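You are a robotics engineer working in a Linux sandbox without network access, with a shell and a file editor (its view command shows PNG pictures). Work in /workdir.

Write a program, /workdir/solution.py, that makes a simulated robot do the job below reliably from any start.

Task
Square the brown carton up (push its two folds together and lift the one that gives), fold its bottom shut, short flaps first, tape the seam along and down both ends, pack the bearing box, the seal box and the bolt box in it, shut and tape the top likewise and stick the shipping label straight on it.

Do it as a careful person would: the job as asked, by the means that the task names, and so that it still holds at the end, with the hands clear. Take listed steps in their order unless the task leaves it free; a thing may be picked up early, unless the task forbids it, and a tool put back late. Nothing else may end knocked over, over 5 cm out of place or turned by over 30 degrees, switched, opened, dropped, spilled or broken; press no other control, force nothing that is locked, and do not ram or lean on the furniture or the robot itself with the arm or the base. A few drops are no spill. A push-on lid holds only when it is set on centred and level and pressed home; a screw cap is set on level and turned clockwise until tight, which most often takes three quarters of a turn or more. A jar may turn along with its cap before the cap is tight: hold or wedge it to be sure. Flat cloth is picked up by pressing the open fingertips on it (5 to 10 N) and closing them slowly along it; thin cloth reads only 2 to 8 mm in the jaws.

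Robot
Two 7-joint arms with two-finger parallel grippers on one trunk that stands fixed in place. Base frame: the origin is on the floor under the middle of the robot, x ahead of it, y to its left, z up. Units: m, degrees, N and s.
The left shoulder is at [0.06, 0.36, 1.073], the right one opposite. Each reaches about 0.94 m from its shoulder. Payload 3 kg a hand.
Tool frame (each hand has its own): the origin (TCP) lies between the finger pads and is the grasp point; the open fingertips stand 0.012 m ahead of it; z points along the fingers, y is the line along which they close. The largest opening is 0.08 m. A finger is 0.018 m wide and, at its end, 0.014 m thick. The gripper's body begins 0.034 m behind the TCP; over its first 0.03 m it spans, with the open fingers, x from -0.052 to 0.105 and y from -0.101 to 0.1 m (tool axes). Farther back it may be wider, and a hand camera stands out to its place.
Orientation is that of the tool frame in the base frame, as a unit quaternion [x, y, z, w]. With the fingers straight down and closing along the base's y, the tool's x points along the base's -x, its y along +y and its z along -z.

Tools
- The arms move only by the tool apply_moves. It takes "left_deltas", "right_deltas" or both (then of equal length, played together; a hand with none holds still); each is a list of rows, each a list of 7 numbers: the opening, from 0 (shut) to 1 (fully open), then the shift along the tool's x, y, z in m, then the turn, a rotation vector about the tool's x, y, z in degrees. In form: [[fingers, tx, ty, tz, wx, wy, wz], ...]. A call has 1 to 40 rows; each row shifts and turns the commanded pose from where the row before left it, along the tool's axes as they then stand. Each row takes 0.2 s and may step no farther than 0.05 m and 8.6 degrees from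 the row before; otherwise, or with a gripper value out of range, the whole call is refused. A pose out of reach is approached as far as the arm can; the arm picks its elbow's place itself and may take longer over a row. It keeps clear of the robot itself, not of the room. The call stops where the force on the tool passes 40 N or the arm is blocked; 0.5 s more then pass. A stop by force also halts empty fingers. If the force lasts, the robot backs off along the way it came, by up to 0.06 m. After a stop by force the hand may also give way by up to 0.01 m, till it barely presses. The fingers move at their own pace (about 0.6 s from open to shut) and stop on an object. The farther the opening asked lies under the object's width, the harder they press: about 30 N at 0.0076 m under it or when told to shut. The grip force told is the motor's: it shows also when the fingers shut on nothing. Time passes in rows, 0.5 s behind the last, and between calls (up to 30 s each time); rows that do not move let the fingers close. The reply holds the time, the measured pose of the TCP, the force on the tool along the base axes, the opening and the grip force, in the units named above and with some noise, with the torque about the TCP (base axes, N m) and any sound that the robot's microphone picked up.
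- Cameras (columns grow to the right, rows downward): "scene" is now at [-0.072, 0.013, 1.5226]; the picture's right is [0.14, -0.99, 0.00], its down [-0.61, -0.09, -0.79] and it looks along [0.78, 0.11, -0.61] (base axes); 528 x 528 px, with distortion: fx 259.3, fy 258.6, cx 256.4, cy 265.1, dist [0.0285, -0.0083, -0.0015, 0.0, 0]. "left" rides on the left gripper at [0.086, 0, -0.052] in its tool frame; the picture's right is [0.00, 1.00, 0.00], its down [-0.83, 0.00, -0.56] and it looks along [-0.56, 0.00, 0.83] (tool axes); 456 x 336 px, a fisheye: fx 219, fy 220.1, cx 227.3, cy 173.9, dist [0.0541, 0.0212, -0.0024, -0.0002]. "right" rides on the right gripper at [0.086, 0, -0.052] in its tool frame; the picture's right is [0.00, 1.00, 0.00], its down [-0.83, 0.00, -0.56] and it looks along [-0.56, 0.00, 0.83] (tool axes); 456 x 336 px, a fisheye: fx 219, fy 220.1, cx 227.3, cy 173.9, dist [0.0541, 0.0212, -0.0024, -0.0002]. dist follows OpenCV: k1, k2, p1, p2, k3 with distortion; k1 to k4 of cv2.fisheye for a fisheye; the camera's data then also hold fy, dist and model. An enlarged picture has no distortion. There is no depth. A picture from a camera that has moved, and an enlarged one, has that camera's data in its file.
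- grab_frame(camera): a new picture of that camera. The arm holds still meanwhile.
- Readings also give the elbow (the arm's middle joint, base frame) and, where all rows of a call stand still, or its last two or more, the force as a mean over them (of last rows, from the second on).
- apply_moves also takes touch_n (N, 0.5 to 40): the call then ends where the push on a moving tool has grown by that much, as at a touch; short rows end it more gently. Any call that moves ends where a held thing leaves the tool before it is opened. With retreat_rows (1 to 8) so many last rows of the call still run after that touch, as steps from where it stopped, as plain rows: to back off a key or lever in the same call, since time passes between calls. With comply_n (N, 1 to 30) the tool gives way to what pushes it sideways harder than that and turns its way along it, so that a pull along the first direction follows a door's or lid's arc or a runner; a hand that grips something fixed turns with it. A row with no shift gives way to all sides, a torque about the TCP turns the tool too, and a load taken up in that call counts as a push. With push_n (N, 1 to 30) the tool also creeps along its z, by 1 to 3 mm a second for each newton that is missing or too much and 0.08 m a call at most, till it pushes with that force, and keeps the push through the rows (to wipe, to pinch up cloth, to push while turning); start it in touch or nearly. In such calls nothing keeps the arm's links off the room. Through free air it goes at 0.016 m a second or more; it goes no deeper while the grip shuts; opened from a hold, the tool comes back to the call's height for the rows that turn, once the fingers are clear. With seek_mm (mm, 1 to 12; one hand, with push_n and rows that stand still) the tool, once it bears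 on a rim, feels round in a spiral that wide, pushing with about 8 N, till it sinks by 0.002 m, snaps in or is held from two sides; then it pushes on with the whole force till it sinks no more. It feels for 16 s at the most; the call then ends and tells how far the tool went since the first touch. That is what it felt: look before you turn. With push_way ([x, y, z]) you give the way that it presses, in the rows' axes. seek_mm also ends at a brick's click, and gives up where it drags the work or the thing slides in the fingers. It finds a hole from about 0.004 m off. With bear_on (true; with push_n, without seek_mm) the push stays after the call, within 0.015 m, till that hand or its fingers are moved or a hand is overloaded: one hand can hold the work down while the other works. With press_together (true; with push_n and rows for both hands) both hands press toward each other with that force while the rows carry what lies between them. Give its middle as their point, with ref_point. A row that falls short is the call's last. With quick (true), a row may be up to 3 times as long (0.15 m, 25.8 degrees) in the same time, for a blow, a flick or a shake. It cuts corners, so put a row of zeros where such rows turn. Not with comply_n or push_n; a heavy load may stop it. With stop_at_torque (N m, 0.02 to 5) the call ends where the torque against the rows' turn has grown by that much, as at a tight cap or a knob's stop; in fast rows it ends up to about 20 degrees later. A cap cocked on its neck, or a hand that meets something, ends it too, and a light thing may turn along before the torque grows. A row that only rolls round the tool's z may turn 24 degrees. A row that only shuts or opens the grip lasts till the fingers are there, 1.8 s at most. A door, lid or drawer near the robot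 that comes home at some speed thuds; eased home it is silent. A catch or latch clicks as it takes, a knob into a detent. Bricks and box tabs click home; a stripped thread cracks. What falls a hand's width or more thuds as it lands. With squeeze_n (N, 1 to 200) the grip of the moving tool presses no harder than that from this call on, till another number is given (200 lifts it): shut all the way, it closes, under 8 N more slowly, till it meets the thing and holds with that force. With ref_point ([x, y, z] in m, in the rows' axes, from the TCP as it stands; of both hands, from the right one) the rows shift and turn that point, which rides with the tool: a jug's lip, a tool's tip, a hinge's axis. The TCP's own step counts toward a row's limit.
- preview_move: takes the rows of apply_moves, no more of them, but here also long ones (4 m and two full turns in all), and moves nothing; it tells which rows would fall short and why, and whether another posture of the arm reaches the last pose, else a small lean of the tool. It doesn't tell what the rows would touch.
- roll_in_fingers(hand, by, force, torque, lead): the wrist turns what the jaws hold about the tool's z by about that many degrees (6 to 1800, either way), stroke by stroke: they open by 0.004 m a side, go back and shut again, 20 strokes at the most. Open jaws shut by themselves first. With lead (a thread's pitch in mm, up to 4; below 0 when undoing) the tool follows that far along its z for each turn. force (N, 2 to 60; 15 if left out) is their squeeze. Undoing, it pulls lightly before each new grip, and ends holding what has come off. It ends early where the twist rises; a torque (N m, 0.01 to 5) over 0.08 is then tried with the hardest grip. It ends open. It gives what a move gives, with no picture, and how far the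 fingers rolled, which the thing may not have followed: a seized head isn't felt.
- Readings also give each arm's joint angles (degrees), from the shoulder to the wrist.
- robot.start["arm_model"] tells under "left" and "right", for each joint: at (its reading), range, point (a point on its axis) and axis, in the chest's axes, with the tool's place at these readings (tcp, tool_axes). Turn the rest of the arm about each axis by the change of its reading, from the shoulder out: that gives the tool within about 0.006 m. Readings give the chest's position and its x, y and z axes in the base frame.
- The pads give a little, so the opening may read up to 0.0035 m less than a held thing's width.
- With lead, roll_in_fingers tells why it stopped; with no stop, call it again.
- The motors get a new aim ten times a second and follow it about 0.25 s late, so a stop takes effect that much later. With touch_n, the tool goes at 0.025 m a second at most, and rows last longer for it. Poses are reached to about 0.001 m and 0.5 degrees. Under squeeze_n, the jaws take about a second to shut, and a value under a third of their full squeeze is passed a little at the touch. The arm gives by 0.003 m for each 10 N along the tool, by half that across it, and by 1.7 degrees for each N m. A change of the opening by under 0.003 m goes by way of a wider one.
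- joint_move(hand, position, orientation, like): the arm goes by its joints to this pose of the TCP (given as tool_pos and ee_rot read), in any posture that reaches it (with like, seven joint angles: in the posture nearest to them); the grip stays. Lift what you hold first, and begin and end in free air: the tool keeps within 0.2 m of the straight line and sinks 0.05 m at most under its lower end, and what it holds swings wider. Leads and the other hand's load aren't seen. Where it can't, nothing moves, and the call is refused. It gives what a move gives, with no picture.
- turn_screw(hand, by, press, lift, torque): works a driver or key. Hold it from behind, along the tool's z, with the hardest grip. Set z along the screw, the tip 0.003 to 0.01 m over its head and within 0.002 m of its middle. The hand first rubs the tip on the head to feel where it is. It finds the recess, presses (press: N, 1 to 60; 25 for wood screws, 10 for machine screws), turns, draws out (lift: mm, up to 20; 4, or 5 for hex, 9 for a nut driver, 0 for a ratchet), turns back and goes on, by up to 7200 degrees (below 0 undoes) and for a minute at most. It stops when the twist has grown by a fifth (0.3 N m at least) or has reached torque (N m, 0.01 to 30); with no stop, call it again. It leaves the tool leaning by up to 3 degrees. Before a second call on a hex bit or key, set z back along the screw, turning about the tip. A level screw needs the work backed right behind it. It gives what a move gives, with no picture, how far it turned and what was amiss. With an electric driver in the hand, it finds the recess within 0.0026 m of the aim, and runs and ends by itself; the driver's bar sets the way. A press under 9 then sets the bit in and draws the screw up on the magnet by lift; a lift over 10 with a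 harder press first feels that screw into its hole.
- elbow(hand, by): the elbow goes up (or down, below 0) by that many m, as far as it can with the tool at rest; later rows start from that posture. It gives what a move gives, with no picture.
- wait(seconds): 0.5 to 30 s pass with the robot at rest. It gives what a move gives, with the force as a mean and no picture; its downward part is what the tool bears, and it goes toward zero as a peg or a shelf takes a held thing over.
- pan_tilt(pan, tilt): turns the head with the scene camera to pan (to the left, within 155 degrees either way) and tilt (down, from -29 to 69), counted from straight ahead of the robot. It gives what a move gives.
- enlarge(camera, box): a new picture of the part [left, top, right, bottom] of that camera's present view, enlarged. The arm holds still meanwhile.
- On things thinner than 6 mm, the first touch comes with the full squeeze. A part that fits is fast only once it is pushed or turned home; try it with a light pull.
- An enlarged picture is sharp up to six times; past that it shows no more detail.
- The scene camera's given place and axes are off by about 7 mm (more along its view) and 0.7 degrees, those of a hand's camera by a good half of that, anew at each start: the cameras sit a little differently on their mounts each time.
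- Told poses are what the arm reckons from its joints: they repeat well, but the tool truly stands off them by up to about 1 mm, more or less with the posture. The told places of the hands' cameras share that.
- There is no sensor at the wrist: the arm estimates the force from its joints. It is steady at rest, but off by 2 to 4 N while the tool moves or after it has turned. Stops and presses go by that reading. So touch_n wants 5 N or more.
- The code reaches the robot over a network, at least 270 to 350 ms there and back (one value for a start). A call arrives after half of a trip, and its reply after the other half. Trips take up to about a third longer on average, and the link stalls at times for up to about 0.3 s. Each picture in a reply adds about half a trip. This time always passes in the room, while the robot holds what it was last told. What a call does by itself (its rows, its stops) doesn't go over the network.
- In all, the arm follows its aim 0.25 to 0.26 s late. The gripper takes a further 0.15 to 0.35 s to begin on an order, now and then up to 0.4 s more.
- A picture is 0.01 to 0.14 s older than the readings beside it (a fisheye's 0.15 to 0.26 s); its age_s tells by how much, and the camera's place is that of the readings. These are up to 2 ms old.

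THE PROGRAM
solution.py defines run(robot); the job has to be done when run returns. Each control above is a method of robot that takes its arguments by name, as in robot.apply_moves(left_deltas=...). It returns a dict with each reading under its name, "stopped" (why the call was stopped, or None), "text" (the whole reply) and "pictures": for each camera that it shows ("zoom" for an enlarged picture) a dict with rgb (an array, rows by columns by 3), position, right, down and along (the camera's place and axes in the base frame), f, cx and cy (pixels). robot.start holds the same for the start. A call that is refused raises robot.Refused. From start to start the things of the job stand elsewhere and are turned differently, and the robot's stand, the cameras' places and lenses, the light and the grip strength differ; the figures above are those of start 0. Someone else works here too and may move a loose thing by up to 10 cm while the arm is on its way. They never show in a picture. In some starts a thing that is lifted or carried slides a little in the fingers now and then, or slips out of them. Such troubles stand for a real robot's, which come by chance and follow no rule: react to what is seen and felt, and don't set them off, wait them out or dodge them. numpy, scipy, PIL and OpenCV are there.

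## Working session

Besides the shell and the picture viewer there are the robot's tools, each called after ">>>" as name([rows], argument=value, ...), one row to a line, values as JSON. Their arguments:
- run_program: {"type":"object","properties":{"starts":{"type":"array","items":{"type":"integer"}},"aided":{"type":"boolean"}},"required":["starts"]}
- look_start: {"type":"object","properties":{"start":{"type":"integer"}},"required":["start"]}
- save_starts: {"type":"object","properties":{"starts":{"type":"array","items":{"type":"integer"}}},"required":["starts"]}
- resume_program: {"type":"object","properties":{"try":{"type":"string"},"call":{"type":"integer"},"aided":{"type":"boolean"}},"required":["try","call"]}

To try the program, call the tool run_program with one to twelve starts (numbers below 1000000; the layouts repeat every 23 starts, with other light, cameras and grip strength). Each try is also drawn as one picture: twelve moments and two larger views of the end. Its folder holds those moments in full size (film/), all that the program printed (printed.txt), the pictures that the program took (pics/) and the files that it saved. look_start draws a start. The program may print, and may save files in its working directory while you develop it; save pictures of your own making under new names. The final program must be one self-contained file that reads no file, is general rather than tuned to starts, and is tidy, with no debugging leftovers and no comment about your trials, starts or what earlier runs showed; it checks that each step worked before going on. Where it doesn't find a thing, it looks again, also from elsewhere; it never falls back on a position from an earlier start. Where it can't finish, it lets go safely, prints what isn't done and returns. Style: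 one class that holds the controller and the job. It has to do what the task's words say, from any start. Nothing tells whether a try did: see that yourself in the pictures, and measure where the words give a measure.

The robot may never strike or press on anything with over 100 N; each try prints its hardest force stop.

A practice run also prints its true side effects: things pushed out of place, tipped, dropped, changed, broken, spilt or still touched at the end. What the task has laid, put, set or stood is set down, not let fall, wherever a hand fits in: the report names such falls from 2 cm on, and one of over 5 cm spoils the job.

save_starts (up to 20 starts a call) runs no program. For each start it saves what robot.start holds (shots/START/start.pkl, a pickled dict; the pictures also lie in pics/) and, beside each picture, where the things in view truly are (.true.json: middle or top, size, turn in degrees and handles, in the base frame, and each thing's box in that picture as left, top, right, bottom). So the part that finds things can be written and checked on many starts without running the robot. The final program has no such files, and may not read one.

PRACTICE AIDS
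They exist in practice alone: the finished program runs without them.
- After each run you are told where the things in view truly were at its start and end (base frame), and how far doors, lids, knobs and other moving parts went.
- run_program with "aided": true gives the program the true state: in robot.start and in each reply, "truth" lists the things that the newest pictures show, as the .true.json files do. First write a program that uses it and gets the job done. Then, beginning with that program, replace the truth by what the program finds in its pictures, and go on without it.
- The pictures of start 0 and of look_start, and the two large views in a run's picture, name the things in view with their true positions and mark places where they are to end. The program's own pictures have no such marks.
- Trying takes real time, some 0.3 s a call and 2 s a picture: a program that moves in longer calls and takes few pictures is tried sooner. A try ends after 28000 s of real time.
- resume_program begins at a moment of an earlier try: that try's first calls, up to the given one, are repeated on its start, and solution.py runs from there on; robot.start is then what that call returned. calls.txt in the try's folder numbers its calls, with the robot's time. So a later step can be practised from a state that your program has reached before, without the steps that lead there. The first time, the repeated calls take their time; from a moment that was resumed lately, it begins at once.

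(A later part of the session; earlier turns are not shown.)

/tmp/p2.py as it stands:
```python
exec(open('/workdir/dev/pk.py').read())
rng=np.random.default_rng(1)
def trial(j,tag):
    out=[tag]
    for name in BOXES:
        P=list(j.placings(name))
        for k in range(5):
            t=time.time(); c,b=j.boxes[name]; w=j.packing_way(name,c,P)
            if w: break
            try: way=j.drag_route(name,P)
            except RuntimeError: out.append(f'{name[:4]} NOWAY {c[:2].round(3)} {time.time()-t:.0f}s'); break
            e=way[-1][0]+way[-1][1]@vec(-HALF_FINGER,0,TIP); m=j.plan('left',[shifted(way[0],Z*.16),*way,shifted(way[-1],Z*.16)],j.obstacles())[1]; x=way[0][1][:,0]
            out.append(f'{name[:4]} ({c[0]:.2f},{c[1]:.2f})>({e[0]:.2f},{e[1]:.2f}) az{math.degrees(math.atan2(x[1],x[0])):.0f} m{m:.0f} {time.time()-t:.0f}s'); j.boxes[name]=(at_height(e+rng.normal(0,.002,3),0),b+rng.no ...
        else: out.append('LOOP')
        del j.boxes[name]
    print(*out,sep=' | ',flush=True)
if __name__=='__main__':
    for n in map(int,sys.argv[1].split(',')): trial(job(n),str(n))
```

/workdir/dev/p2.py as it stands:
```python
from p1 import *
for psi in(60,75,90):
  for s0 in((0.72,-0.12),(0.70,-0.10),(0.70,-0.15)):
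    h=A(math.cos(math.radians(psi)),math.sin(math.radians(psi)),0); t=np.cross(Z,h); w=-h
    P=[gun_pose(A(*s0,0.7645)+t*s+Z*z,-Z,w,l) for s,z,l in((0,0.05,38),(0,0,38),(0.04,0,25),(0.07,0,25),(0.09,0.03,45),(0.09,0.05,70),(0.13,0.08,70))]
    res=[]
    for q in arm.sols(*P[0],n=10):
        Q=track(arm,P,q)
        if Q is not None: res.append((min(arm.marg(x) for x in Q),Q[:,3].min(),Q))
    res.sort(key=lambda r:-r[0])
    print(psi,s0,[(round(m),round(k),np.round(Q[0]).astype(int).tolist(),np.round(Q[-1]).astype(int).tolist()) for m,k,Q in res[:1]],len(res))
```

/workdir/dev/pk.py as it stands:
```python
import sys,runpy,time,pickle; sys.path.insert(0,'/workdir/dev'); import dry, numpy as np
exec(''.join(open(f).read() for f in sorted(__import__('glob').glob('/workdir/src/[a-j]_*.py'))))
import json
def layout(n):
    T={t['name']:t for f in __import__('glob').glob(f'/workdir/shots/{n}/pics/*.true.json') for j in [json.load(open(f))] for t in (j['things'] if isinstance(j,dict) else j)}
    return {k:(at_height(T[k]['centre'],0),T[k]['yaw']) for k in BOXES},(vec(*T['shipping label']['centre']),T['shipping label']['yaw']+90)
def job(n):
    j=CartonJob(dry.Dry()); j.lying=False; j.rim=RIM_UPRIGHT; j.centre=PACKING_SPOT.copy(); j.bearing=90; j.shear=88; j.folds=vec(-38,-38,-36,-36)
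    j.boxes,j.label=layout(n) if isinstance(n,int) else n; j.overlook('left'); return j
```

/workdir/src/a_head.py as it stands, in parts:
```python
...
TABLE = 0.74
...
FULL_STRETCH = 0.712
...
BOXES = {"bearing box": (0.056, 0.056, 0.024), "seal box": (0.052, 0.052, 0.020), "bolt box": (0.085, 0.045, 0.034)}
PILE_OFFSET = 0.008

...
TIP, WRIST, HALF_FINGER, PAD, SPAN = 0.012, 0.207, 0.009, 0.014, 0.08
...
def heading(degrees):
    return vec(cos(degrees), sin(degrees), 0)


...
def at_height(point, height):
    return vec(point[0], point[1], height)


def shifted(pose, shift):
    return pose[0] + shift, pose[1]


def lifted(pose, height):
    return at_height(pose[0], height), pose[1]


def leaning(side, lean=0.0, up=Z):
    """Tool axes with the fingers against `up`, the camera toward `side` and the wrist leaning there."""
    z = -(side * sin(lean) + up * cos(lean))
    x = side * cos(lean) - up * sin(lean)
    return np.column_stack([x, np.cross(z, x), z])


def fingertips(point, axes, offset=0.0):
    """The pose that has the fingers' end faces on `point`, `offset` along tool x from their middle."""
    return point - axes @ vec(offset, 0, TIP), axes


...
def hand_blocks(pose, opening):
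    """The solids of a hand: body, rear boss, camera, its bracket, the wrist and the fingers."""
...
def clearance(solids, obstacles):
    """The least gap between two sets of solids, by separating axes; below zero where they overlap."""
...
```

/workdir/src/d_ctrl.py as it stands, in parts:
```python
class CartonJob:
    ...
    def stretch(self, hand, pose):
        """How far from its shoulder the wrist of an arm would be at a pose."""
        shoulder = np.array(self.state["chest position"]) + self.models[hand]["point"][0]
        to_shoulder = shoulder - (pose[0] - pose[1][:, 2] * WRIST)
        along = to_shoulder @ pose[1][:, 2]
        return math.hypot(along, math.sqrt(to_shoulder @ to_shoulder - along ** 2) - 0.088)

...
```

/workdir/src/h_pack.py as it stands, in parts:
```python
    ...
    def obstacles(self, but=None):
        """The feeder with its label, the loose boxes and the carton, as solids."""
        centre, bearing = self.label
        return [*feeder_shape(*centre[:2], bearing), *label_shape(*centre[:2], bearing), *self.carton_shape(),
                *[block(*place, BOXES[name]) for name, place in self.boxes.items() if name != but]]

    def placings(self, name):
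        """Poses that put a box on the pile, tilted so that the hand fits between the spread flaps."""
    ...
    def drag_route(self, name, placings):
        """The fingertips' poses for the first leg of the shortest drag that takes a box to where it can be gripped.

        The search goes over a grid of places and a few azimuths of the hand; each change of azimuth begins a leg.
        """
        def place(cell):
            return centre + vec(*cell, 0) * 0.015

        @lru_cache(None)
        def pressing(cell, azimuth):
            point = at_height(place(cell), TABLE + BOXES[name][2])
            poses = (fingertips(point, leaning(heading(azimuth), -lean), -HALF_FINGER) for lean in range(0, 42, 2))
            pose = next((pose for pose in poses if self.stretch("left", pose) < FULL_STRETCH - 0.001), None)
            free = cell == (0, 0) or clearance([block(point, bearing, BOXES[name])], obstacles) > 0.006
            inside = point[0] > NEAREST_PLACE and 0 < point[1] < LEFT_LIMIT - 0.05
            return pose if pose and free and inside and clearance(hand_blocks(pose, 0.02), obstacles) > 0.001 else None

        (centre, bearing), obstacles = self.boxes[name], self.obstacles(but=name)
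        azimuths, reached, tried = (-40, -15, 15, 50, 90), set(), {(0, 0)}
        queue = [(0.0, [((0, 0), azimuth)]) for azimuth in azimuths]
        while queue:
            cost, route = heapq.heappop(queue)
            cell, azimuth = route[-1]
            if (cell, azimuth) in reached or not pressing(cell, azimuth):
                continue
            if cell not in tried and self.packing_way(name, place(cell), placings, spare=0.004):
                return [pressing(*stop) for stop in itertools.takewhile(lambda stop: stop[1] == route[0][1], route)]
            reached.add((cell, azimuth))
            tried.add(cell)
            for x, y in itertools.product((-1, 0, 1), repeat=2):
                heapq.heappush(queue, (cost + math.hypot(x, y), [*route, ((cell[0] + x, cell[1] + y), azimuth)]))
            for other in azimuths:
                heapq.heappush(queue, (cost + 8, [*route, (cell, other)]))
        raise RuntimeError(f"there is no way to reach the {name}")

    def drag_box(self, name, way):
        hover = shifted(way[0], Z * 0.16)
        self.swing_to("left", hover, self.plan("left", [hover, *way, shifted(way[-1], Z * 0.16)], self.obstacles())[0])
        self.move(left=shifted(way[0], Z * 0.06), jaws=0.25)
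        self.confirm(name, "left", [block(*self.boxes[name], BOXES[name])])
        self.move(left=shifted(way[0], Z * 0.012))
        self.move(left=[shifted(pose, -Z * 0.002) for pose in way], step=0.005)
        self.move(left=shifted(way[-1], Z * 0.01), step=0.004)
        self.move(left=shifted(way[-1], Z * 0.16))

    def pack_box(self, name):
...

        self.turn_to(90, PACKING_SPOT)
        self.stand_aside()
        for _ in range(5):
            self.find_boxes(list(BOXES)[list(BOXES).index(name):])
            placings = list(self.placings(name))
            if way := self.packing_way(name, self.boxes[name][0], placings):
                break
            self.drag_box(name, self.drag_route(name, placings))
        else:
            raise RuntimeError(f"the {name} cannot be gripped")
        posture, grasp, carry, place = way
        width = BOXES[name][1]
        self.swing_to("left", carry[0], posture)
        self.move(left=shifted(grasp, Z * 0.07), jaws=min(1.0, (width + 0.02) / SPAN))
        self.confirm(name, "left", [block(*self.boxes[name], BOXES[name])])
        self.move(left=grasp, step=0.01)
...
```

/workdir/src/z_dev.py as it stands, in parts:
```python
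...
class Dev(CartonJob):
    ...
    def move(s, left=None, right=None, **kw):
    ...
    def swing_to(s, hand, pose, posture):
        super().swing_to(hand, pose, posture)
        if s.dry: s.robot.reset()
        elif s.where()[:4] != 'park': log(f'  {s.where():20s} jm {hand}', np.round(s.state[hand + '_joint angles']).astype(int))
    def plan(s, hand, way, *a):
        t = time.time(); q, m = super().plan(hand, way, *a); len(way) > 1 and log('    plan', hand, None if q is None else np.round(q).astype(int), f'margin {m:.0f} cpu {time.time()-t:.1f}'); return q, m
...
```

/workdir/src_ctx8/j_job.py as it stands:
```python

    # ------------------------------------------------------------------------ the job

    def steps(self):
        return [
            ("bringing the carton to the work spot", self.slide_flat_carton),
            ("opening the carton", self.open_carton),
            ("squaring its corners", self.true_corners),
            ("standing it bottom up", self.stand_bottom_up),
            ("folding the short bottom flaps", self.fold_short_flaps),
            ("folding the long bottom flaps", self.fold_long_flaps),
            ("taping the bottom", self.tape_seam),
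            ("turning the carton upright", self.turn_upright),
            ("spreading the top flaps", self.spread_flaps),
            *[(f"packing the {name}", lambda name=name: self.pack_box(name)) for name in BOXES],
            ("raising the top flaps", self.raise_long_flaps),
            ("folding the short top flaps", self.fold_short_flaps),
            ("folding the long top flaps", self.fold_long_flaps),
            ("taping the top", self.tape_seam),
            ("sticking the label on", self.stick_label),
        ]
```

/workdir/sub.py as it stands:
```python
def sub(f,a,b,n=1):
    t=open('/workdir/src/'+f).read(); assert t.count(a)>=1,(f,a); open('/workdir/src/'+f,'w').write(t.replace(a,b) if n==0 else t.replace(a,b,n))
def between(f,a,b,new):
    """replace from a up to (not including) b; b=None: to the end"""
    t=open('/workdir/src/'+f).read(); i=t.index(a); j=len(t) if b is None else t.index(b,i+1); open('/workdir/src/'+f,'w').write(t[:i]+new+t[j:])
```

```bash
cd /workdir && cat src/i_label.py src/j_job.py src/k_run.py src/z_dev.py
```

```text
    # ------------------------------------------------------------------------ label

    def label_at(self, far_end, bearing, slope, bend=45):
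        """The pose that holds the label by its first strip, bent up by `bend`, the others rising at `slope`."""
        ahead = heading(bearing)
        fold = far_end + (Z * sin(slope) - ahead * cos(slope)) * 2 * STRIP
        pinch = fold + (Z * sin(bend) - ahead * cos(bend)) * (STRIP - PINCH_DEPTH)
        label_axes = rotation(Z, bearing) @ rotation(Y, 45)
        hold_point, hold_axes = self.label_hold
        axes = label_axes @ hold_axes.T
        return pinch - axes @ hold_point, axes

    def label_spot(self):
        """Where the label's far end belongs on the carton, and the label's bearing there."""
        top, across, along = self.carton_axes()
        return top + across * LABEL_OFFSET - along * LABEL_LENGTH / 2 + Z * BOARD, self.bearing - 90

    def take_label(self):
        """Lift the label's overhanging end on one finger, pinch it and peel the label off its feeder."""
        self.find_boxes([])
        centre, bearing = self.label
        end, (goal, goal_bearing) = centre + heading(bearing) * LABEL_LENGTH / 2, self.label_spot()
        options = []
        for side in (Y, -Y):
            self.label_hold = (Z * TIP, leaning(side, 0, -X).T)
            before = shifted(self.label_at(end, bearing, 0, 0), -heading(bearing) * 0.04)
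            way = [shifted(before, Z * 0.15), before, self.label_at(end, bearing, 0, 0),
                   self.label_at(end, bearing, 45), self.label_at(at_height(end, self.rim + 0.06), bearing, 45),
                   self.label_at(goal + Z * 0.05, goal_bearing, 50), self.label_at(goal, goal_bearing, 0)]
            options.append((*self.plan("left", way, self.obstacles()), self.label_hold, way))
        posture, _, self.label_hold, way = max(options, key=lambda option: option[1])
        self.swing_to("left", way[0], posture)
        self.move(left=way[1], jaws=0.3, step=0.025)
        self.confirm("label", "scene", label_shape(*centre[:2], bearing))
        self.move(left=way[2], step=0.01)
        self.move(left=[self.label_at(end, bearing, 0, bend) for bend in (15, 30, 45)], step=0.003)
        self.grip("left", 0.0)
        self.move(left=[self.label_at(end, bearing, slope) for slope in range(5, 46, 5)], step=0.004)
        self.move(left=way[4:6], step=0.015, turn=4)

    def stick_label(self):
        """Lay the label down from its far end, let go of it while the other hand holds it, and press it on."""
        def pressing(distance, height):
            return fingertips(goal - heading(bearing) * distance + Z * height, leaning(heading(bearing - 10), 27),
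                              HALF_FINGER)

        self.stand_aside()
        self.take_label()
        top, across, along = self.carton_axes()
        goal, bearing = self.label_spot()
        self.move(left=self.label_at(goal - across * LABEL_OFFSET + Z * 0.02, bearing, 52), step=0.01)
        self.move(right=(top - along * 0.14 + Z * 0.14, leaning(-along, 5)))
        self.label_hold = self.label_in_hand()
        self.move(left=self.label_at(goal + Z * 0.008, bearing, 52), step=0.01)
        self.move(left=[self.label_at(goal, bearing, slope) for slope in np.linspace(52, 0, 14)], step=0.003)
        self.move(right=[shifted(pressing(-0.02, 0.12), -Y * 0.05), pressing(0.0, 0.04)], jaws=0.3)
        self.move(right=[pressing(0.025, 0.008), pressing(0.025, -0.004)], step=0.004)
        held = self.aim["left"]
        self.grip("left", 0.08)
        self.move(left=shifted(held, -held[1][:, 2] * 0.025), step=0.003)
        self.move(left=shifted(held, Z * 0.15 - heading(bearing) * 0.1))
        self.park("left")
        for strips in (1.5, 2.3, 2.8):
            self.move(right=[shifted(self.aim["right"], Z * 0.012), pressing(strips * STRIP, 0.008),
                             pressing(strips * STRIP, -0.004)], step=0.003)
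        self.move(right=shifted(self.aim["right"], Z * 0.02), step=0.005)

    # ------------------------------------------------------------------------ the job

    def steps(self):
        """Each step of the job: its name, the check that it is done, and its action."""
        def shutting(end):
            return [(f"folding the short {end} flaps", lambda: self.has_folds(SHORT, 35, 120), self.fold_short_flaps),
                    (f"shutting and taping the {end}", self.is_taped, self.tape_seam)]

        return [
            ("calibrating the cameras", lambda: self.mounts["left"].any(), self.calibrate),
            ("setting the carton up", lambda: self.stands(RIM_BOTTOM_UP), self.stand_bottom_up),
            *shutting("bottom"),
            ("turning the carton upright", lambda: self.stands(RIM_UPRIGHT), self.turn_upright),
            *[("spreading the top flaps", partial(self.has_folds, flaps, -90, -28), partial(self.spread_flaps, flaps))
              for flaps in (SHORT, LONG)],
            *[(f"packing the {name}", partial(self.is_packed, name), partial(self.pack_box, name)) for name in BOXES],
            ("raising the long top flaps", lambda: self.has_folds(LONG, -26, 30), self.raise_long_flaps),
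            *shutting("top"),
            ("sticking the label on", self.is_labelled, self.stick_label),
        ]

    def run(self):
        steps = self.steps()
        for index, step in enumerate(steps):
            try:
                self.persist(*step)
            except RuntimeError:
                self.withdraw(HANDS)
                print("Not done:", "; ".join(name for name, _, _ in steps[index:]))
                return
        print("The carton is packed, taped and labelled.")


def run(robot):
    CartonJob(robot).run()


# ============================================================================ development only
import pickle, base64, time, os, sys
np.set_printoptions(precision=4, suppress=True, linewidth=170)
_LOG = []
def log(*a):
    _LOG.append(' '.join(str(x) for x in a))
    with open('log.txt', 'a') as f: f.write(_LOG[-1] + '\n')
SKIP = ('robot', 'state', 'models', 'dry', 'before', 'truth', 'fresh', 'views', 'last', 'carried', 'nset')
class Dev(CartonJob):
    def __init__(s, robot):
        super().__init__(robot); s.dry = hasattr(type(robot), 'report'); s.truth = {}; s.fresh = {}; s.npic = 0; s.take(robot.start)
    def take(s, r):
        tr = r.get('truth')
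        if tr:
            for t in (tr['things'] if isinstance(tr, dict) else tr): s.truth[t['name']] = t; s.fresh[t['name']] = t
    def call(s, control, **kw):
        r = super().call(control, **kw); s.take(r)
        extra = [l for l in r['text'].split('\n') if l and not l.startswith(('t:', 'left_', 'right_', 'chest', 'head ', 'stops so far', 'left joints', 'right joints'))]
        if control in ('apply_moves', 'joint_move', 'elbow') and extra: log('      TEXT', extra)
        return r
    def where(s):
        import sys
        f = sys._getframe(2)
        while f.f_code.co_name in ('move', 'where2', 'move_both', 'begin', 'swing_to', 'grip', 'roll_tape'): f = f.f_back
        return f'{f.f_code.co_name[:14]}:{f.f_lineno}'
    def where2(s): return s.where()
    def line(s, hands):
        tag = s.where()
        if s.dry:
            t = s.robot.st; hh = clearance(*[hand_blocks(s.aim[h], s.jaws[h] * SPAN) for h in HANDS]); bad = min(t['lm'], t['rm']) < 20 or t['gap'] < .015 or min(t['lq4'], t['rq4']) < 48 or t['err'] > .001 or t['ely'] > .45
            o = s.robot.report(f'{tag:20s}'); return log(o, f'hh {hh*1000:.0f}') if bad or os.environ.get("ALL") else None
        L = s.state
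        log(f'  {tag:20s} t{L["t"]:.0f}', *[f"| {h[0]} {np.round(np.array(L[h+'_tool_pos'])*1000).astype(int)} e{np.round(s.give(h)*1000,1)} F{np.round(L[h+'_force']).astype(int)} o{L[h+'_opening']*1000:.0f}" for h in hands], s.flaps() if VERBOSE else '')
    def flaps(s):
        g = lambda n: s.truth.get('brown carton ' + n, {}).get('now')
        k = 'bottom' if s.rim > 0.9 else 'top'
        return f"w{g('left wall')} {[g(f'{w} {k} flap') for w in ('front', 'back', 'left', 'right')]}".replace(' ', '')
    def move(s, left=None, right=None, **kw):
        s.before = dict(s.aim)
        if left and right or (left or right) and not s.parked:
            ways = {h: [s.aim[h]] + (w if isinstance(w, list) else [w]) if w else None for h, w in zip(HANDS, (left, right))}
            n = max(len(w) for w in ways.values() if w); ways = {h: w or [s.aim[h]] * n for h, w in ways.items()}
            hh = min(clearance(hand_blocks(a, s.jaws['left'] * SPAN), hand_blocks(b, s.jaws['right'] * SPAN)) for i in range(n - 1) for a, b in zip(*[interpolate(ways[h][i], ways[h][i + 1], 4) for h in HANDS])) if s.dry else 1
            if hh < 0.025: log(f'      HANDS {s.where2()} {hh*1000:.0f}')
        try: super().move(left, right, **kw)
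        finally: s.line([h for h, w in zip(HANDS, (left, right)) if w])
    def grip(s, hand, jaws, **kw):
        o = super().grip(hand, jaws, **kw); s.line([hand]); return o
    def swing_to(s, hand, pose, posture):
        super().swing_to(hand, pose, posture)
        if s.dry: s.robot.reset()
        elif s.where()[:4] != 'park': log(f'  {s.where():20s} jm {hand}', np.round(s.state[hand + '_joint angles']).astype(int))
    def plan(s, hand, way, *a):
        t = time.time(); q, m = super().plan(hand, way, *a); len(way) > 1 and log('    plan', hand, None if q is None else np.round(q).astype(int), f'margin {m:.0f} cpu {time.time()-t:.1f}'); return q, m
    def T(s, name): return s.truth.get(name, {})
    def view(s, camera):
        v = super().view(camera); s.last = getattr(s, 'last', [])[-7:] + [dict({k: v[k] for k in ('position', 'axes', 'focal', 'centre', 'dist', 'screens')}, rgb=v['rgb'].astype(np.uint8), camera=camera, grey=s.greys[camera])]; return v
    def keep(s, tag, n, **more):
        if SAVE: pickle.dump(dict(views=s.last[-n:], truth=dict(s.truth), state={k: v for k, v in s.state.items() if k not in ('pictures', 'truth')}, job={k: getattr(s, k) for k in ('centre', 'bearing', 'rim', 'shear', 'folds', 'jaws', 'lying', 'label_hold', 'gun_hold')}, **more), open(f'see_{s.npic:03d}_{tag.replace(" ", "")}.pkl', 'wb'))
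        s.npic += 1; return s.npic - 1
    def true_values(s, name):
        T = s.truth; yaw = lambda a: math.degrees(math.atan2(a[1], a[0]))
        if not T or name == 'held label': return None
        if name == 'carton':
            H = [(w, e, vec(*t['pivot']), vec(*t['axis'])) for w in ('front', 'back') for e in ('top', 'bottom') for t in [s.fresh.get(f'brown carton {w} {e} flap')] if t]
            if not H: return None
            sh = s.T('brown carton left wall').get('now', np.nan)
            if s.lying:
                b = np.mean([wrap(yaw(a) - 90, 180) for *_, a in H]); c = np.mean([p + heading(b) * (.0505 if e == 'bottom' else -.0505) + heading(b + 90) * WIDTH * cos(sh) * (.5 if w == 'back' else -.5) for w, e, p, a in H], 0); return vec(c[0], c[1], b, sh)
            b = np.mean([wrap(yaw(a) - 135, 180) + 45 for *_, a in H]); d = heading(b) * (WIDTH + BOARD) / 2; out = []
            for w, e, p, a in H: g = np.sign(d @ (s.seen - p)); out.append(p + d * g); flip = (g > 0) != (w == 'front')
            c = np.mean(out, 0); f = [s.T(f'brown carton {w} {"bottom" if s.rim > .9 else "top"} flap').get('now', np.nan) for w in ('front', 'back', 'left', 'right')]
            if flip: f[:2] = f[1], f[0]
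            return vec(c[0], c[1], b, 90, *f)
        t = s.T({'tape gun': 'blue tape gun', 'label': 'shipping label'}.get(name, name))
        if not t: return None
        if name == 'tape gun': return vec(*(vec(*t['handles'][0]) + heading(t['yaw']) * .06)[:2], t['yaw'])
        return vec(*t['centre'][:2], t['yaw'] + 90 * (name == 'label'))
    def find(s, name, hands, make_out):
        def spy(views):
            t0 = time.process_time(); v, a = make_out(views); s.seen = vec(v[0], v[1], 0); t = s.true_values(name); k = vec(1e3, 1e3, *[1] * (len(v) - 2)); e = None
            if t is not None:
                e = (v - t) * k
                if name in BOXES: e[2] = wrap(e[2], 90)
            bad = a < .72 or e is not None and (np.abs(e[:3]).max() > 4.5 or len(e) > 4 and np.nanmax(np.abs(e[4:]) * (np.abs(t[4:]) < 50)) > 8)
            log(f'    SEE{"!" if bad else ""} {s.keep(name, len(views), values=v)} {name} {np.round(v * k).astype(int)} a{a:.2f} err', None if e is None else np.round(e), f'cpu {time.process_time() - t0:.1f}'); s.fresh = {}
            return v, a
        s.fresh = {}; return super().find(name, hands, spy)
    def confirm(s, name, camera, solids):
        n = len(FITS)
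        try: super().confirm(name, camera, solids)
        finally:
            if len(FITS) > n: v, a = FITS[-1]; log(f'    CONF{"!" if a < .6 or np.linalg.norm(v) > .005 else ""} {s.keep("conf" + name, 1, solids=solids)} {name} {np.round(v * 1e3)} a{a:.2f}')
    def calibrate(s):
        try: super().calibrate()
        finally: log(f'    CAL a{FITS[-1][1]:.2f}', *[np.round(m * vec(1e3, 1e3, 1e3, 57.3, 57.3, 57.3), 1) for m in s.mounts.values()])
    def handle_in_hand(s):
        try: return super().handle_in_hand()
        finally:
            v, a = FITS[-1]; g = s.T('blue tape gun'); p, R = s.measured('right')
            log(f'    HANDLE {s.keep("held", 1, values=v)}', np.round(v * vec(1e3, 1e3, 1e3, 1, 1), 1), f'a{a:.2f}', *([np.round(R.T @ (q - p) * 1e3, 1) for q in (g['handles'][0], g['centre'])] if g else []))
    def gun_true(s):
        g = s.T('blue tape gun'); p, R = s.measured('right'); return [np.round(R.T @ (q - p) * 1e3).astype(int) for q in (g['handles'][0], g['centre'])] if g else []
    def coverage(s, colour, points):
        c = super().coverage(colour, points); log(f'    COVER {colour} {c:.3f}'); return c
    def is_labelled(s):
        r = super().is_labelled(); L = s.T('shipping label'); log('    LABEL', r, FITS[-1], L.get('centre'), L.get('yaw'), L.get('tilt'), s.label_spot()); return r
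    def roll_tape(s, *st):
        h = super().roll_tape(*st); h and log('    HEARD', len(h), set(h), *s.gun_true()); return h
    def withdraw(s, hands):
        log('SETBACK', repr(sys.exc_info()[1]), {h: np.round(s.state[h + '_joint angles']).astype(int).tolist() for h in HANDS}); s.nset += 1
        if s.nset > MAXSET or s.dry: raise KeyboardInterrupt
        super().withdraw(hands)
FITS = []; _fit = fit_outline
def fit_outline(*a, **k): FITS.append(_fit(*a, **k)); return FITS[-1]
def run(robot):
    job = Dev(robot); job.nset = 0
    if STATE: job.__dict__.update({k: v for k, v in pickle.loads(base64.b64decode(STATE)).items() if k not in SKIP})
    job.sighted = False; save = lambda i: pickle.dump({k: v for k, v in job.__dict__.items() if k not in SKIP}, open(f'state_{i}_{job.state["t"]}.pkl', 'wb'))
    for i, step in enumerate(job.steps()):
        if i < FIRST or i > LAST: continue
        log(f'== {i} {step[0]} t={job.state["t"]}'); save(i)
        try: EXPERIMENT[i](job) if i in EXPERIMENT else job.persist(*step)
        except (RuntimeError, KeyboardInterrupt) as e: log('FAILED', repr(e)); return
    log(f'== {min(i, LAST) + 1} end t={job.state["t"]}'); save(min(i, LAST) + 1)
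EXPERIMENT = {}; MAXSET = 6
```

```bash
cd /workdir && cat src/c_vision.py
```

```text
# ---------------------------------------------------------------------------- shapes of the things

def carton_boards(corners, axis, upper, lower):
    """Each wall with its upper and lower flap, round four inner corners at half height; long walls first."""
    boards = []
    for index, (first, second) in enumerate(((0, 1), (2, 3), (1, 2), (3, 0))):
        span = corners[second] - corners[first]
        length, side = np.linalg.norm(span), unit(span)
        outward = np.cross(side, axis)
        middle, half = corners[first] + span / 2 + outward * BOARD / 2, HEIGHT / 2 - SHORT_FLAP_DROP * (index > 1)
        boards.append((middle, np.column_stack([axis, outward, side]), vec(half, BOARD / 2, (length - SLOT) / 2)))
        for up, folds in ((axis, upper), (-axis, lower)):
            edge, normal = flap_axes(outward, folds[index], up)
            boards.append((middle + up * half + edge * FLAP / 2, np.column_stack([edge, normal, side]),
                           vec(FLAP / 2, BOARD / 2, length / 2 - SLOT)))
    return boards


def lying_shape(x, y, bearing, shear):
    """The carton on one long wall, opened to `shear`: 0 is flat and 90 is square."""
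    side = heading(bearing + 90)
    rise = (Z * sin(shear) - side * cos(shear)) * WIDTH
    left, right = (at_height(vec(x, y, 0) + (side * sign * LENGTH - rise) / 2, TABLE + BOARD) for sign in (1, -1))
    return carton_boards([left, right, right + rise, left + rise], -heading(bearing), [0] * 4, [0] * 4)


def standing_shape(rim, x, y, bearing, shear, *folds):
    """The carton with its upper flaps at their folds; bottom up, it stands on its other flaps."""
    middle, along, across = vec(x, y, rim - HEIGHT / 2), heading(bearing + 90), heading(bearing + 90 - shear)
    corners = [middle + (along * a * LENGTH + across * b * WIDTH) / 2 for a, b in ((1, -1), (-1, -1), (-1, 1), (1, 1))]
    return carton_boards(corners, Z, folds, [0 if rim == RIM_BOTTOM_UP else 90] * 4)


def gun_shape(point, axes):
    """The blue parts of the tape gun: its handle, then its roll's hub as a star of bars."""
    bar = HUB_RADIUS * vec(0.994, 0.198, 0.03)
    return [(point + axes @ HANDLE, axes, HANDLE_SIZE / 2),
            *[(point + axes @ HUB, axes @ rotation(Z, angle), bar) for angle in np.arange(0, 180, 22.5)]]


def label_shape(x, y, bearing, height=LABEL_HEIGHT):
    return [(vec(x, y, height), rotation(Z, bearing), vec(LABEL_LENGTH / 2, LABEL_WIDTH / 2, 0.0002))]


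def hanging_shape(pinch, axes, droop):
    """The label held by its first strip, with the other two hanging down from it by `droop`."""
    fold, hanging = pinch + axes[:, 0] * (STRIP - PINCH_DEPTH), axes @ rotation(Y, droop)
    return [(fold - axes[:, 0] * STRIP / 2, axes, vec(STRIP / 2, LABEL_WIDTH / 2, 0.0002)),
            (fold + hanging[:, 0] * STRIP, hanging, vec(STRIP, LABEL_WIDTH / 2, 0.0002))]


def feeder_shape(x, y, bearing):
    return [block(vec(x, y, 0) + heading(bearing) * FEEDER_OFFSET, bearing, FEEDER_SIZE)]


# ---------------------------------------------------------------------------- pictures

def remounted(view, mount):
    """A view with its camera shifted (m) and turned (rad) by the errors of its mount."""
    return dict(view, position=view["position"] + view["axes"] @ mount[:3],
                axes=view["axes"] @ Rotation.from_rotvec(mount[3:]).as_matrix())


def hidden_by(solids, views):
    return [dict(view, screens=[*view["screens"], *solids]) for view in views]


def project(view, points):
    """Where points fall in a view's picture."""
    local = (points - view["position"]) @ view["axes"]
    radius = np.hypot(local[..., 0], local[..., 1]) + 1e-9
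    angle = np.arctan2(radius, local[..., 2])
    bent = angle * np.polyval([*view["dist"][::-1], 1], np.minimum(angle, 1.6) ** 2)
    return local[..., :2] * (bent / radius)[..., None] * view["focal"] + view["centre"]


def sample(image, pixels):
    """An image's values at a list or a grid of places between its pixels."""
    values = cv2.remap(image, np.array(pixels, np.float32, ndmin=3), None, cv2.INTER_LINEAR)
    return values.reshape(pixels.shape[:-1] + image.shape[2:])


def bench_grid(height, span=BENCH_SPAN):
    return np.stack(np.meshgrid(np.arange(*BENCH_DEPTH, CELL), np.arange(*span, CELL), height, indexing="ij"), -1)[:, :, 0]


def log_colours(rgb):
    return np.log(cv2.GaussianBlur(rgb, (0, 0), 0.7) + 4)


def on_bench(view, image):
    """The values that an image has where the view shows the bench, or what stands on it."""
    points = bench_grid(TABLE)[20:-25:3, 25:-25:3]
    return sample(image, project(view, points))[in_sight(view, points)]


def bench_grey(view):
    """The bench's colour, which tells the camera's colour cast: the commonest that is not warm like cardboard."""
    shades = on_bench(view, log_colours(view["rgb"]))
    warmth = shades[:, 0] - shades[:, 2]
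    return np.median(shades[np.abs(warmth - np.percentile(warmth, 15)) < 0.08], axis=0)


def colour_layers(view, grey):
    """How much each pixel has of each thing's colour, from 0 to 1."""
    def ramp(values, low, high):
        return np.clip((values - low) / (high - low), 0, 1)

    def without_print(layer):
        return cv2.morphologyEx(layer, cv2.MORPH_CLOSE, np.ones((5, 5)))

    red, green, blue = np.moveaxis(log_colours(view["rgb"]) - grey, 2, 0)
    pale = ramp(np.maximum(np.abs(red - green), np.abs(blue - green)), 0.25, 0.12)
    bench = pale * (np.abs(green - np.percentile([0, *on_bench(view, green)], 60) + 0.03) < 0.3)
    level = cv2.GaussianBlur(bench * green, (0, 0), 25) / (cv2.GaussianBlur(bench, (0, 0), 25) + 1e-4)
    white = ramp(green - level, 0.12, 0.28) * pale
    hues = (ramp(blue - red, 0.25, 0.55), ramp(green - np.maximum(red, blue), 0.15, 0.35),
            ramp(2 * (red - green) - (red - blue), 0.25, 0.55))
    board = ramp(red - blue, 0.22, 0.4)
    return {"carton": board, "not carton": 1 - board,
            "carton's bulk": np.float32(binary_fill_holes(binary_closing(board > 0.5, iterations=5))),
            "tape": ramp(red - blue, 0.7, 0.9), "tape gun": hues[0], "label": without_print(white),
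            **{name: without_print(np.maximum(hue, 0.7 * white)) for name, hue in zip(BOXES, hues)}}


def first_hit(origin, points, solids):
    """Where the sight line to each point first meets a solid, as a share of the way to the point."""
    nearest = np.full(points.shape[:-1], np.inf)
    for middle, axes, half in solids:
        start, way = (origin - middle) @ axes, (points - origin) @ axes + 1e-12
        low, high = (-half - start) / way, (half - start) / way
        enter, leave = np.minimum(low, high).max(axis=-1), np.maximum(low, high).min(axis=-1)
        nearest = np.where((enter < leave) & (enter > 0), np.minimum(nearest, enter), nearest)
    return nearest


def in_sight(view, points):
    seen = sample(view["field"], project(view, points)) > 0.99
    seen[seen] = first_hit(view["position"], points[seen], view["screens"]) > 1
    return seen


def edge_marks(solids, spacing):
    """Marks along the edges of solids: each mark's solid, its place in half sizes, and its edge's axis."""
    marks = []
    for index, (_, _, half) in enumerate(solids):
        for axis in range(3):
            count = int(2 * half[axis] / spacing)
            marks += [(index, (*corner[:axis], (2 * k + 1) / count - 1, *corner[axis:]), axis)
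                      for corner in itertools.product((1, -1), repeat=2) for k in range(count)]
    return [np.array(column) for column in zip(*marks)]


def marked_points(solids, owners, places):
    middles, axes, halves = (np.array(column)[owners] for column in zip(*solids))
    return middles + np.einsum("nij,nj->ni", axes, places * halves)


def outline(view, solids, marks):
    """The marks on the solids' outline in a view, their pixels, the outward normals there and the metres a pixel."""
    def covered(rays):
        return np.isfinite(first_hit(view["position"], rays, solids))

    owners, places, directions = marks
    points = marked_points(solids, owners, places)
    along = np.array([axes for _, axes, _ in solids])[owners, :, directions]
    aside = np.cross(along, points - view["position"]) * 0.001
    left, right = covered(points + aside), covered(points - aside)
    aside[left] *= -1
    clear_cut = covered(points - aside * 16) & ~covered(points + aside * 16)
    chosen = np.flatnonzero((left != right) & clear_cut & in_sight(view, points))
    points = points[chosen]
    pixels = project(view, points)
    tangents = project(view, points + along[chosen] * 0.001) - pixels
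    normals = tangents[:, ::-1] * (1, -1) / (np.linalg.norm(tangents, axis=1, keepdims=True) + 1e-9)
    normals *= np.sign((normals * (project(view, points + aside[chosen]) - pixels)).sum(axis=1))[:, None]
    return chosen, pixels, normals, np.linalg.norm(points - view["position"], axis=1) / view["focal"][0]


def find_edges(view, colour, pixels, normals, reach):
    """How far out along each normal a colour ends, in pixels, and whether it ends there at all."""
    offsets = np.arange(-reach - 3, reach + 3.1, 0.5)
    lines = [pixels[:, None] + normals[:, None] * offsets[:, None] + normals[:, None, ::-1] * (slide, -slide)
             for slide in (-1.5, 0, 1.5)]
    share, rgb = (np.mean([sample(view[layer], line) for line in lines], axis=0) for layer in (colour, "rgb"))
    drop, contrast = share[:, :-8] - share[:, 8:], np.linalg.norm(rgb[:, 3:-5] - rgb[:, 5:-3], axis=2)
    offsets = offsets[4:-4]
    best = np.argmax(drop * np.exp(-0.5 * (offsets / reach) ** 2), axis=1)
    contrast *= np.abs(offsets - offsets[best][:, None]) <= 2
    weights = np.maximum(contrast - 0.6 * contrast.max(axis=1, keepdims=True), 0) + 1e-9
    return weights @ offsets / weights.sum(axis=1), drop[np.arange(len(best)), best] > 0.35


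def fit_outline(scene, colour, guess, spread, reaches=(0.016, 0.01, 0.006, 0.004, 0.003, 0.003), spacing=0.008):
    """Lay a shape's outline on the edges of a colour; scene(*values) gives the views and the shape.

    `spread` is how far each value may be off its guess.  Gives the values, and the share of the
    outline that then lies on an edge.
    """
    guess, spread = np.array(guess, float), np.array(spread, float)
    marks, change, agreement = edge_marks(scene(*guess)[1], spacing), np.zeros(len(guess)), 0.0
    for reach in reaches:
        views, solids = scene(*guess + change * spread)
        nudged = [scene(*guess + (change + nudge) * spread) for nudge in np.eye(len(guess)) * 0.01]
        slopes, misses, total = [], [], 0
        for index, view in enumerate(views):
            chosen, pixels, normals, sizes = outline(view, solids, marks)
            if len(chosen):
                offsets, found = find_edges(view, colour, pixels, normals, max(2, round(reach / np.median(sizes))))
                moved = [project(others[index], marked_points(shape, marks[0][chosen], marks[1][chosen])) - pixels
                         for others, shape in nudged]
                slopes += list(np.einsum("knj,nj,n->nk", moved, normals, sizes)[found] / 0.01)
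                misses += list((offsets * sizes)[found])
                total += len(chosen)
        if len(misses) < 10:
            return guess, 0.0
        slopes, misses, step = np.array(slopes), np.array(misses), np.zeros(len(guess))
        for scale in np.geomspace(reach, max(reach / 5, 0.001), 8):
            weighted = slopes.T / (scale ** 2 + (misses - slopes @ step) ** 2)
            step = np.linalg.solve(weighted @ slopes + np.eye(len(guess)), weighted @ misses - change)
        change += step
        agreement = np.sum(np.abs(misses - slopes @ step) < 0.0025) / total
    return guess + change * spread, agreement


def search(views, colour, solids, heights, bearings, span=BENCH_SPAN):
    """The place and bearing at which a colour best fills the solids' footprint at all `heights`, and only that."""
    layers = []
    for view, height in itertools.product(views, heights):
        points = bench_grid(height, span)
        layers.append(np.where(in_sight(view, points), sample(view[colour], project(view, points)), np.nan))
    corners = np.array([[middle + axes @ (half * (a, b, 0)) for a, b in ((1, 1), (1, -1), (-1, -1), (-1, 1))]
                        for middle, axes, half in solids])
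    size, best = int(np.linalg.norm(corners[..., :2], axis=2).max() / CELL) + 5, (-math.inf,)
    plan = np.pad(np.nan_to_num(np.fmin.reduce(layers), nan=0.25).astype(np.float32), size)
    for bearing in bearings:
        inside = np.zeros((2 * size + 1, 2 * size + 1), np.float32)
        for polygon in corners @ rotation(Z, bearing).T:
            cv2.fillConvexPoly(inside, np.round(polygon[:, 1::-1] / CELL + size).astype(np.int32), 1)
        around = cv2.dilate(inside, np.ones((9, 9))) - inside
        scores = cv2.matchTemplate(plan, inside / inside.sum() - around / around.sum() * 0.7, cv2.TM_CCORR)
        row, column = np.unravel_index(scores.argmax(), scores.shape)
        best = max(best, (scores[row, column], BENCH_DEPTH[0] + row * CELL, span[0] + column * CELL, bearing))
    return best[1:]


# ---------------------------------------------------------------------------- making things out in views

def best_fit(fits):
    """The first of some fits that agrees well, else the best of them."""
    best = (None, -1.0)
    for fit in fits:
        best = max(best, fit, key=lambda pair: pair[1])
        if best[1] > GOOD_FIT:
            break
    return best


def make_out_lying(views, expected):
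    """The lying carton's x, y, bearing and shear."""
    def fit(shear):
        top = TABLE + BOARD + WIDTH * sin(shear)
        width, heights = (LENGTH, (TABLE, (TABLE + top) / 2, top)) if shear > 45 else (LENGTH + WIDTH, (top,))
        place = search(views, "carton's bulk", [block(0 * X, 0, (HEIGHT + 2 * FLAP, width, 0))], heights, range(-45, 46, 3))
        return fit_outline(lambda *values: (views, lying_shape(*values)), "carton", (*place, shear), (0.02, 0.02, 5, 10))

    return best_fit(fit(shear) for shear in (expected, 2, 85, 20, 65, 40, 110))


def make_out_standing(views, rim, expected):
    """The standing carton's x, y, bearing, shear and folds; a flap that makes no outline keeps its expected fold."""
    def fit(guess, **options):
        return fit_outline(lambda *values: (views, standing_shape(rim, *values)), "carton", guess,
                           (0.02, 0.02, 5, 2, 8, 8, 8, 8), **options)

    body = block(0 * X, 0, (WIDTH + BOARD, LENGTH + BOARD, 0))
    place = search(views, "carton's bulk", [body], np.linspace(TABLE, rim, 4), range(-44, 136, 4))
    values, agreement = fit((*place, 90, *expected))
    for flap in range(4, 8):
        if agreement < GOOD_FIT:
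            trials = [fit([*values[:flap], fold, *values[flap + 1:]], reaches=(0.012, 0.004), spacing=0.016)
                      for fold in (-40, -20, 0, 25, 55, 90)]
            better = fit(max(trials, key=lambda trial: trial[1])[0], reaches=(0.006, 0.004, 0.003))
            if better[1] > agreement + 0.04:
                values, agreement = better
    return values, agreement


def make_out_thing(views, colour, shape, height, bearings, span=BENCH_SPAN):
    """The x, y and bearing of a small thing whose top is at `height`; shape(x, y, bearing) gives its solids.

    Its lowest edges are left out, as in the shade they look like the bench.
    """
    place = search(views, colour, shape(0, 0, 0), [height], bearings, span)
    views = hidden_by([block(WORK_SPOT, 0, (2, 2, 0.014))], views)
    return fit_outline(lambda *values: (views, shape(*values)), colour, place, (0.01, 0.01, 8),
                       reaches=(0.008, 0.005, 0.004, 0.003), spacing=0.004)


def make_out_gun(views):
    return make_out_thing(views, "tape gun", lambda x, y, bearing: gun_shape(vec(x, y, HANDLE_HEIGHT), rotation(Z, bearing)),
                          HANDLE_HEIGHT + 0.018, range(-180, 180, 5), (BENCH_SPAN[0], 0.05))


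def make_out_label(views):
    return make_out_thing(views, "label", label_shape, LABEL_HEIGHT, range(-75, 76, 5), (0.1, BENCH_SPAN[1]))


def make_out_box(views, name):
    size = BOXES[name]
    return make_out_thing(views, name, lambda x, y, bearing: [block(vec(x, y, 0), bearing, size)], TABLE + size[2],
                          range(0, 180, 6), (-0.15, BENCH_SPAN[1]))
```

```bash
cd /workdir && cat > /tmp/p3.py <<'E'
exec(open('/workdir/dev/pk.py').read())
j=job(3); 
for n in list(BOXES)[:2]: del j.boxes[n]
name='bolt box'; c,b=j.boxes[name]; print(c,b,j.label)
obs=j.obstacles(but=name)
for off in (0,-.012,.012):
  for az in (-70,-55,-40,-15,0,15,30,50,90):
    point=at_height(c+heading(b)*off,TABLE+BOXES[name][2])
    poses=((lean,fingertips(point, leaning(heading(az), -lean), -HALF_FINGER)) for lean in range(0, 50, 2))
    lean,pose=next(((l,p) for l,p in poses if j.stretch('left',p)<FULL_STRETCH-.001),(None,None))
    print(off,az,lean,pose and [round(clearance(hand_blocks(pose,.02),[o])*1e3) for o in obs[:3]], pose and round(clearance(hand_blocks(pose,.02),obs[3:])*1e3))
E
python3 /tmp/p3.py
```

```text
[0.901 0.151 0.   ] -84.0 (array([0.76 , 0.255, 0.815]), -8.0)
0 -70 None None NoneTraceback (most recent call last):
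  File "/tmp/p3.py", line 11, in <module>
    print(off,az,lean,pose and [round(clearance(hand_blocks(pose,.02),[o])*1e3) for o in obs[:3]], pose and round(clearance(hand_blocks(pose,.02),obs[3:])*1e3))
                                ~~~~~^^^^^^^^^^^^^^^^^^^^^^^^^^^^^^^^^^^^^^^^^^
OverflowError: cannot convert float infinity to integer
```

```bash
cd /workdir && sed -i 's/round(clearance(hand_blocks(pose,.02),\[o\])\*1e3)/round(min(.1,clearance(hand_blocks(pose,.02),[o]))*1e3)/; s/round(clearance(hand_blocks(pose,.02),obs\[3:\])\*1e3)/round(min(.1,clearance(hand_blocks(pose,.02),obs[3:]))*1e3)/' /tmp/p3.py && python3 /tmp/p3.py; ls shots/3/pics
```

```text
[0.901 0.151 0.   ] -84.0 (array([0.76 , 0.255, 0.815]), -8.0)
0 -70 None None None
0 -55 40 [-4, 21, 100] 100
0 -40 32 [-4, 25, 100] 100
0 -15 28 [1, 28, 100] 100
0 0 28 [16, 44, 100] 100
0 15 32 [-4, 20, 100] 74
0 30 42 [-14, -4, 100] 19
0 50 None None None
0 90 None None None
-0.012 -70 None None None
-0.012 -55 36 [-3, 22, 100] 100
-0.012 -40 30 [-4, 21, 100] 100
-0.012 -15 26 [-1, 27, 100] 100
-0.012 0 26 [4, 30, 100] 100
-0.012 15 30 [-5, 20, 100] 100
-0.012 30 38 [-11, -2, 100] 41
-0.012 50 None None None
-0.012 90 None None None
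0.012 -70 None None None
0.012 -55 42 [-4, 22, 100] 100
0.012 -40 34 [0, 29, 100] 100
0.012 -15 30 [9, 43, 100] 100
0.012 0 30 [20, 43, 100] 52
0.012 15 36 [-5, 18, 100] 35
0.012 30 48 [-18, 6, 100] 13
0.012 50 None None None
0.012 90 None None None
000_left.json
000_left.png
000_left.true.json
000_right.json
000_right.png
000_right.true.json
000_scene.json
000_scene.png
000_scene.true.json
```

```bash
cd /workdir && cat > /tmp/e.py <<'E'
from sub import *
sub('h_pack.py','azimuths, reached, tried = (-40, -15, 15, 50, 90), set(), {(0, 0)}\n        queue = [(0.0, [((0, 0), azimuth)]) for azimuth in azimuths]',
 'azimuths, reached, tried = (-35, -15, 0, 15, 50, 90), set(), {(0, 0)}\n        queue = [(abs(azimuth) / 20, [((0, 0), azimuth)]) for azimuth in azimuths]')
E
PYTHONPATH=. python3 /tmp/e.py; (python3 /tmp/p2.py 0,1,2,3 & python3 /tmp/p2.py 4,5,6,7,8; wait)
```

```text
4 | bolt (0.90,0.25)>(0.85,0.37) az0 m23 2s
5 | bolt (0.91,0.17)>(0.83,0.20) az15 m11 1s
0 | bolt (0.92,0.16)>(0.82,0.18) az0 m12 4s
6 | bolt (0.92,0.19)>(0.83,0.19) az0 m21 1s
1 | bolt (0.89,0.22)>(0.83,0.22) az0 m25 1s
7 | bolt (0.92,0.16)>(0.80,0.16) az0 m14 2s
8 | bolt (0.91,0.17)>(0.82,0.17) az15 m14 3s
2 | bolt (0.92,0.17)>(0.83,0.20) az0 m16 8s
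3 | bolt (0.90,0.15)>(0.81,0.11) az0 m-1 2s
```

```bash
cd /workdir && cat > /tmp/p3.py <<'E'
exec(open('/workdir/dev/pk.py').read())
j=job(3); 
for n in list(BOXES)[:2]: del j.boxes[n]
name='bolt box'; P=list(j.placings(name)); way=j.drag_route(name,P); obs=j.obstacles()
for w in way: print(w[0].round(3), round(math.degrees(math.acos(-w[1][2,2]))), round(j.stretch('left',w),3))
for tag,o in (('all',obs),('none',()),('feeder',obs[:2]),('carton',obs[2:-1]),('box',obs[-1:])):
    print(tag,[ (None if q is None else q.round(),round(m)) for W in ([shifted(way[0],Z*.16),*way,shifted(way[-1],Z*.16)],way[:1],way[-1:],way) for q,m in [j.plan('left',W,o)]])
E
python3 /tmp/p3.py
```

```text
[0.903 0.151 0.789] 28 0.71
[0.889 0.136 0.789] 24 0.709
[0.876 0.136 0.788] 18 0.71
[0.862 0.121 0.788] 14 0.711
[0.847 0.106 0.788] 12 0.707
[0.833 0.106 0.787] 8 0.705
[0.82  0.106 0.786] 2 0.711
all [(array([ -14.,   79.,   73.,   51.,  -88.,   62., -140.]), -1), (array([  -6.,   90.,   59.,   39.,  -83.,   48., -141.]), 8), (array([  19.,   72.,   -0.,   44.,   -0.,   61., -161.]), 23), (array([  -7.,   92.,   65.,   39.,  -89.,   50., -141.]), -1)]
none [(array([  17.,   58.,   -4.,   56.,   -6.,   40., -161.]), 22), (array([  14.,   77.,   -0.,   45.,  -13.,   32., -156.]), 22), (array([  19.,   72.,   -0.,   44.,   -0.,   61., -161.]), 23), (array([  14.,   77.,   -0.,   45.,  -13.,   32., -156.]), 22)]
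feeder [(array([  17.,   58.,   -4.,   56.,   -6.,   40., -161.]), 22), (array([  14.,   77.,   -0.,   45.,  -13.,   32., -156.]), 22), (array([  19.,   72.,   -0.,   44.,   -0.,   61., -161.]), 23), (array([  14.,   77.,   -0.,   45.,  -13.,   32., -156.]), 22)]
carton [(array([ -14.,   79.,   73.,   51.,  -88.,   62., -140.]), -1), (array([  -6.,   90.,   59.,   39.,  -83.,   48., -141.]), 8), (array([  19.,   72.,   -0.,   44.,   -0.,   61., -161.]), 23), (array([  -7.,   92.,   65.,   39.,  -89.,   50., -141.]), -1)]
box [(array([  17.,   58.,   -4.,   56.,   -6.,   40., -161.]), 22), (array([  14.,   77.,   -0.,   45.,  -13.,   32., -156.]), 22), (array([  19.,   72.,   -0.,   44.,   -0.,   61., -161.]), 23), (array([  14.,   77.,   -0.,   45.,  -13.,   32., -156.]), 22)]
```

```bash
cd /workdir && cat > /tmp/e.py <<'E'
from sub import *
sub('h_pack.py','''                return [pressing(*stop) for stop in itertools.takewhile(lambda stop: stop[1] == route[0][1], route)]
''','''                leg = [pressing(*stop) for stop in itertools.takewhile(lambda stop: stop[1] == route[0][1], route)]
                posture, margin = self.plan("left", [lifted(leg[0], HOVER), *leg, lifted(leg[-1], HOVER)], obstacles)
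                if margin > 3:
                    return posture, leg
''')
sub('h_pack.py','''"""The fingertips' poses for the first leg of''','''"""The posture and the poses for the first leg of''')
sub('h_pack.py','''    def drag_box(self, name, way):
        hover = shifted(way[0], Z * 0.16)
        self.swing_to("left", hover, self.plan("left", [hover, *way, shifted(way[-1], Z * 0.16)], self.obstacles())[0])
''','''    def drag_box(self, name, posture, way):
        self.swing_to("left", lifted(way[0], HOVER), posture)
''')
sub('h_pack.py','self.move(left=shifted(way[-1], Z * 0.16))','self.move(left=lifted(way[-1], HOVER))')
sub('h_pack.py','self.drag_box(name, self.drag_route(name, placings))','self.drag_box(name, *self.drag_route(name, placings))')
sub('a_head.py','PILE_OFFSET = 0.008','PILE_OFFSET, HOVER = 0.008, 0.95')
E
PYTHONPATH=. python3 /tmp/e.py; sed -i 's/try: way=j.drag_route/try: _,way=j.drag_route/' /tmp/p2.py; (python3 /tmp/p2.py 3,0,1 & python3 /tmp/p2.py 4,5,6,7,8; wait)
```

```text
4 | bolt (0.90,0.25)>(0.85,0.37) az0 m23 2s
5 | bolt (0.91,0.17)>(0.83,0.20) az15 m11 1s
6 | bolt (0.92,0.19)>(0.83,0.19) az0 m21 1s
7 | bolt (0.92,0.16)>(0.80,0.16) az0 m14 3s
8 | bolt (0.91,0.17)>(0.82,0.17) az15 m14 4s
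3 | bolt (0.90,0.15)>(0.92,0.15) az0 m8 14s | bolt (0.92,0.15)>(0.84,0.36) az0 m7 4s
0 | bolt (0.92,0.16)>(0.82,0.18) az0 m12 4s
1 | bolt (0.89,0.22)>(0.83,0.22) az0 m25 1s
```

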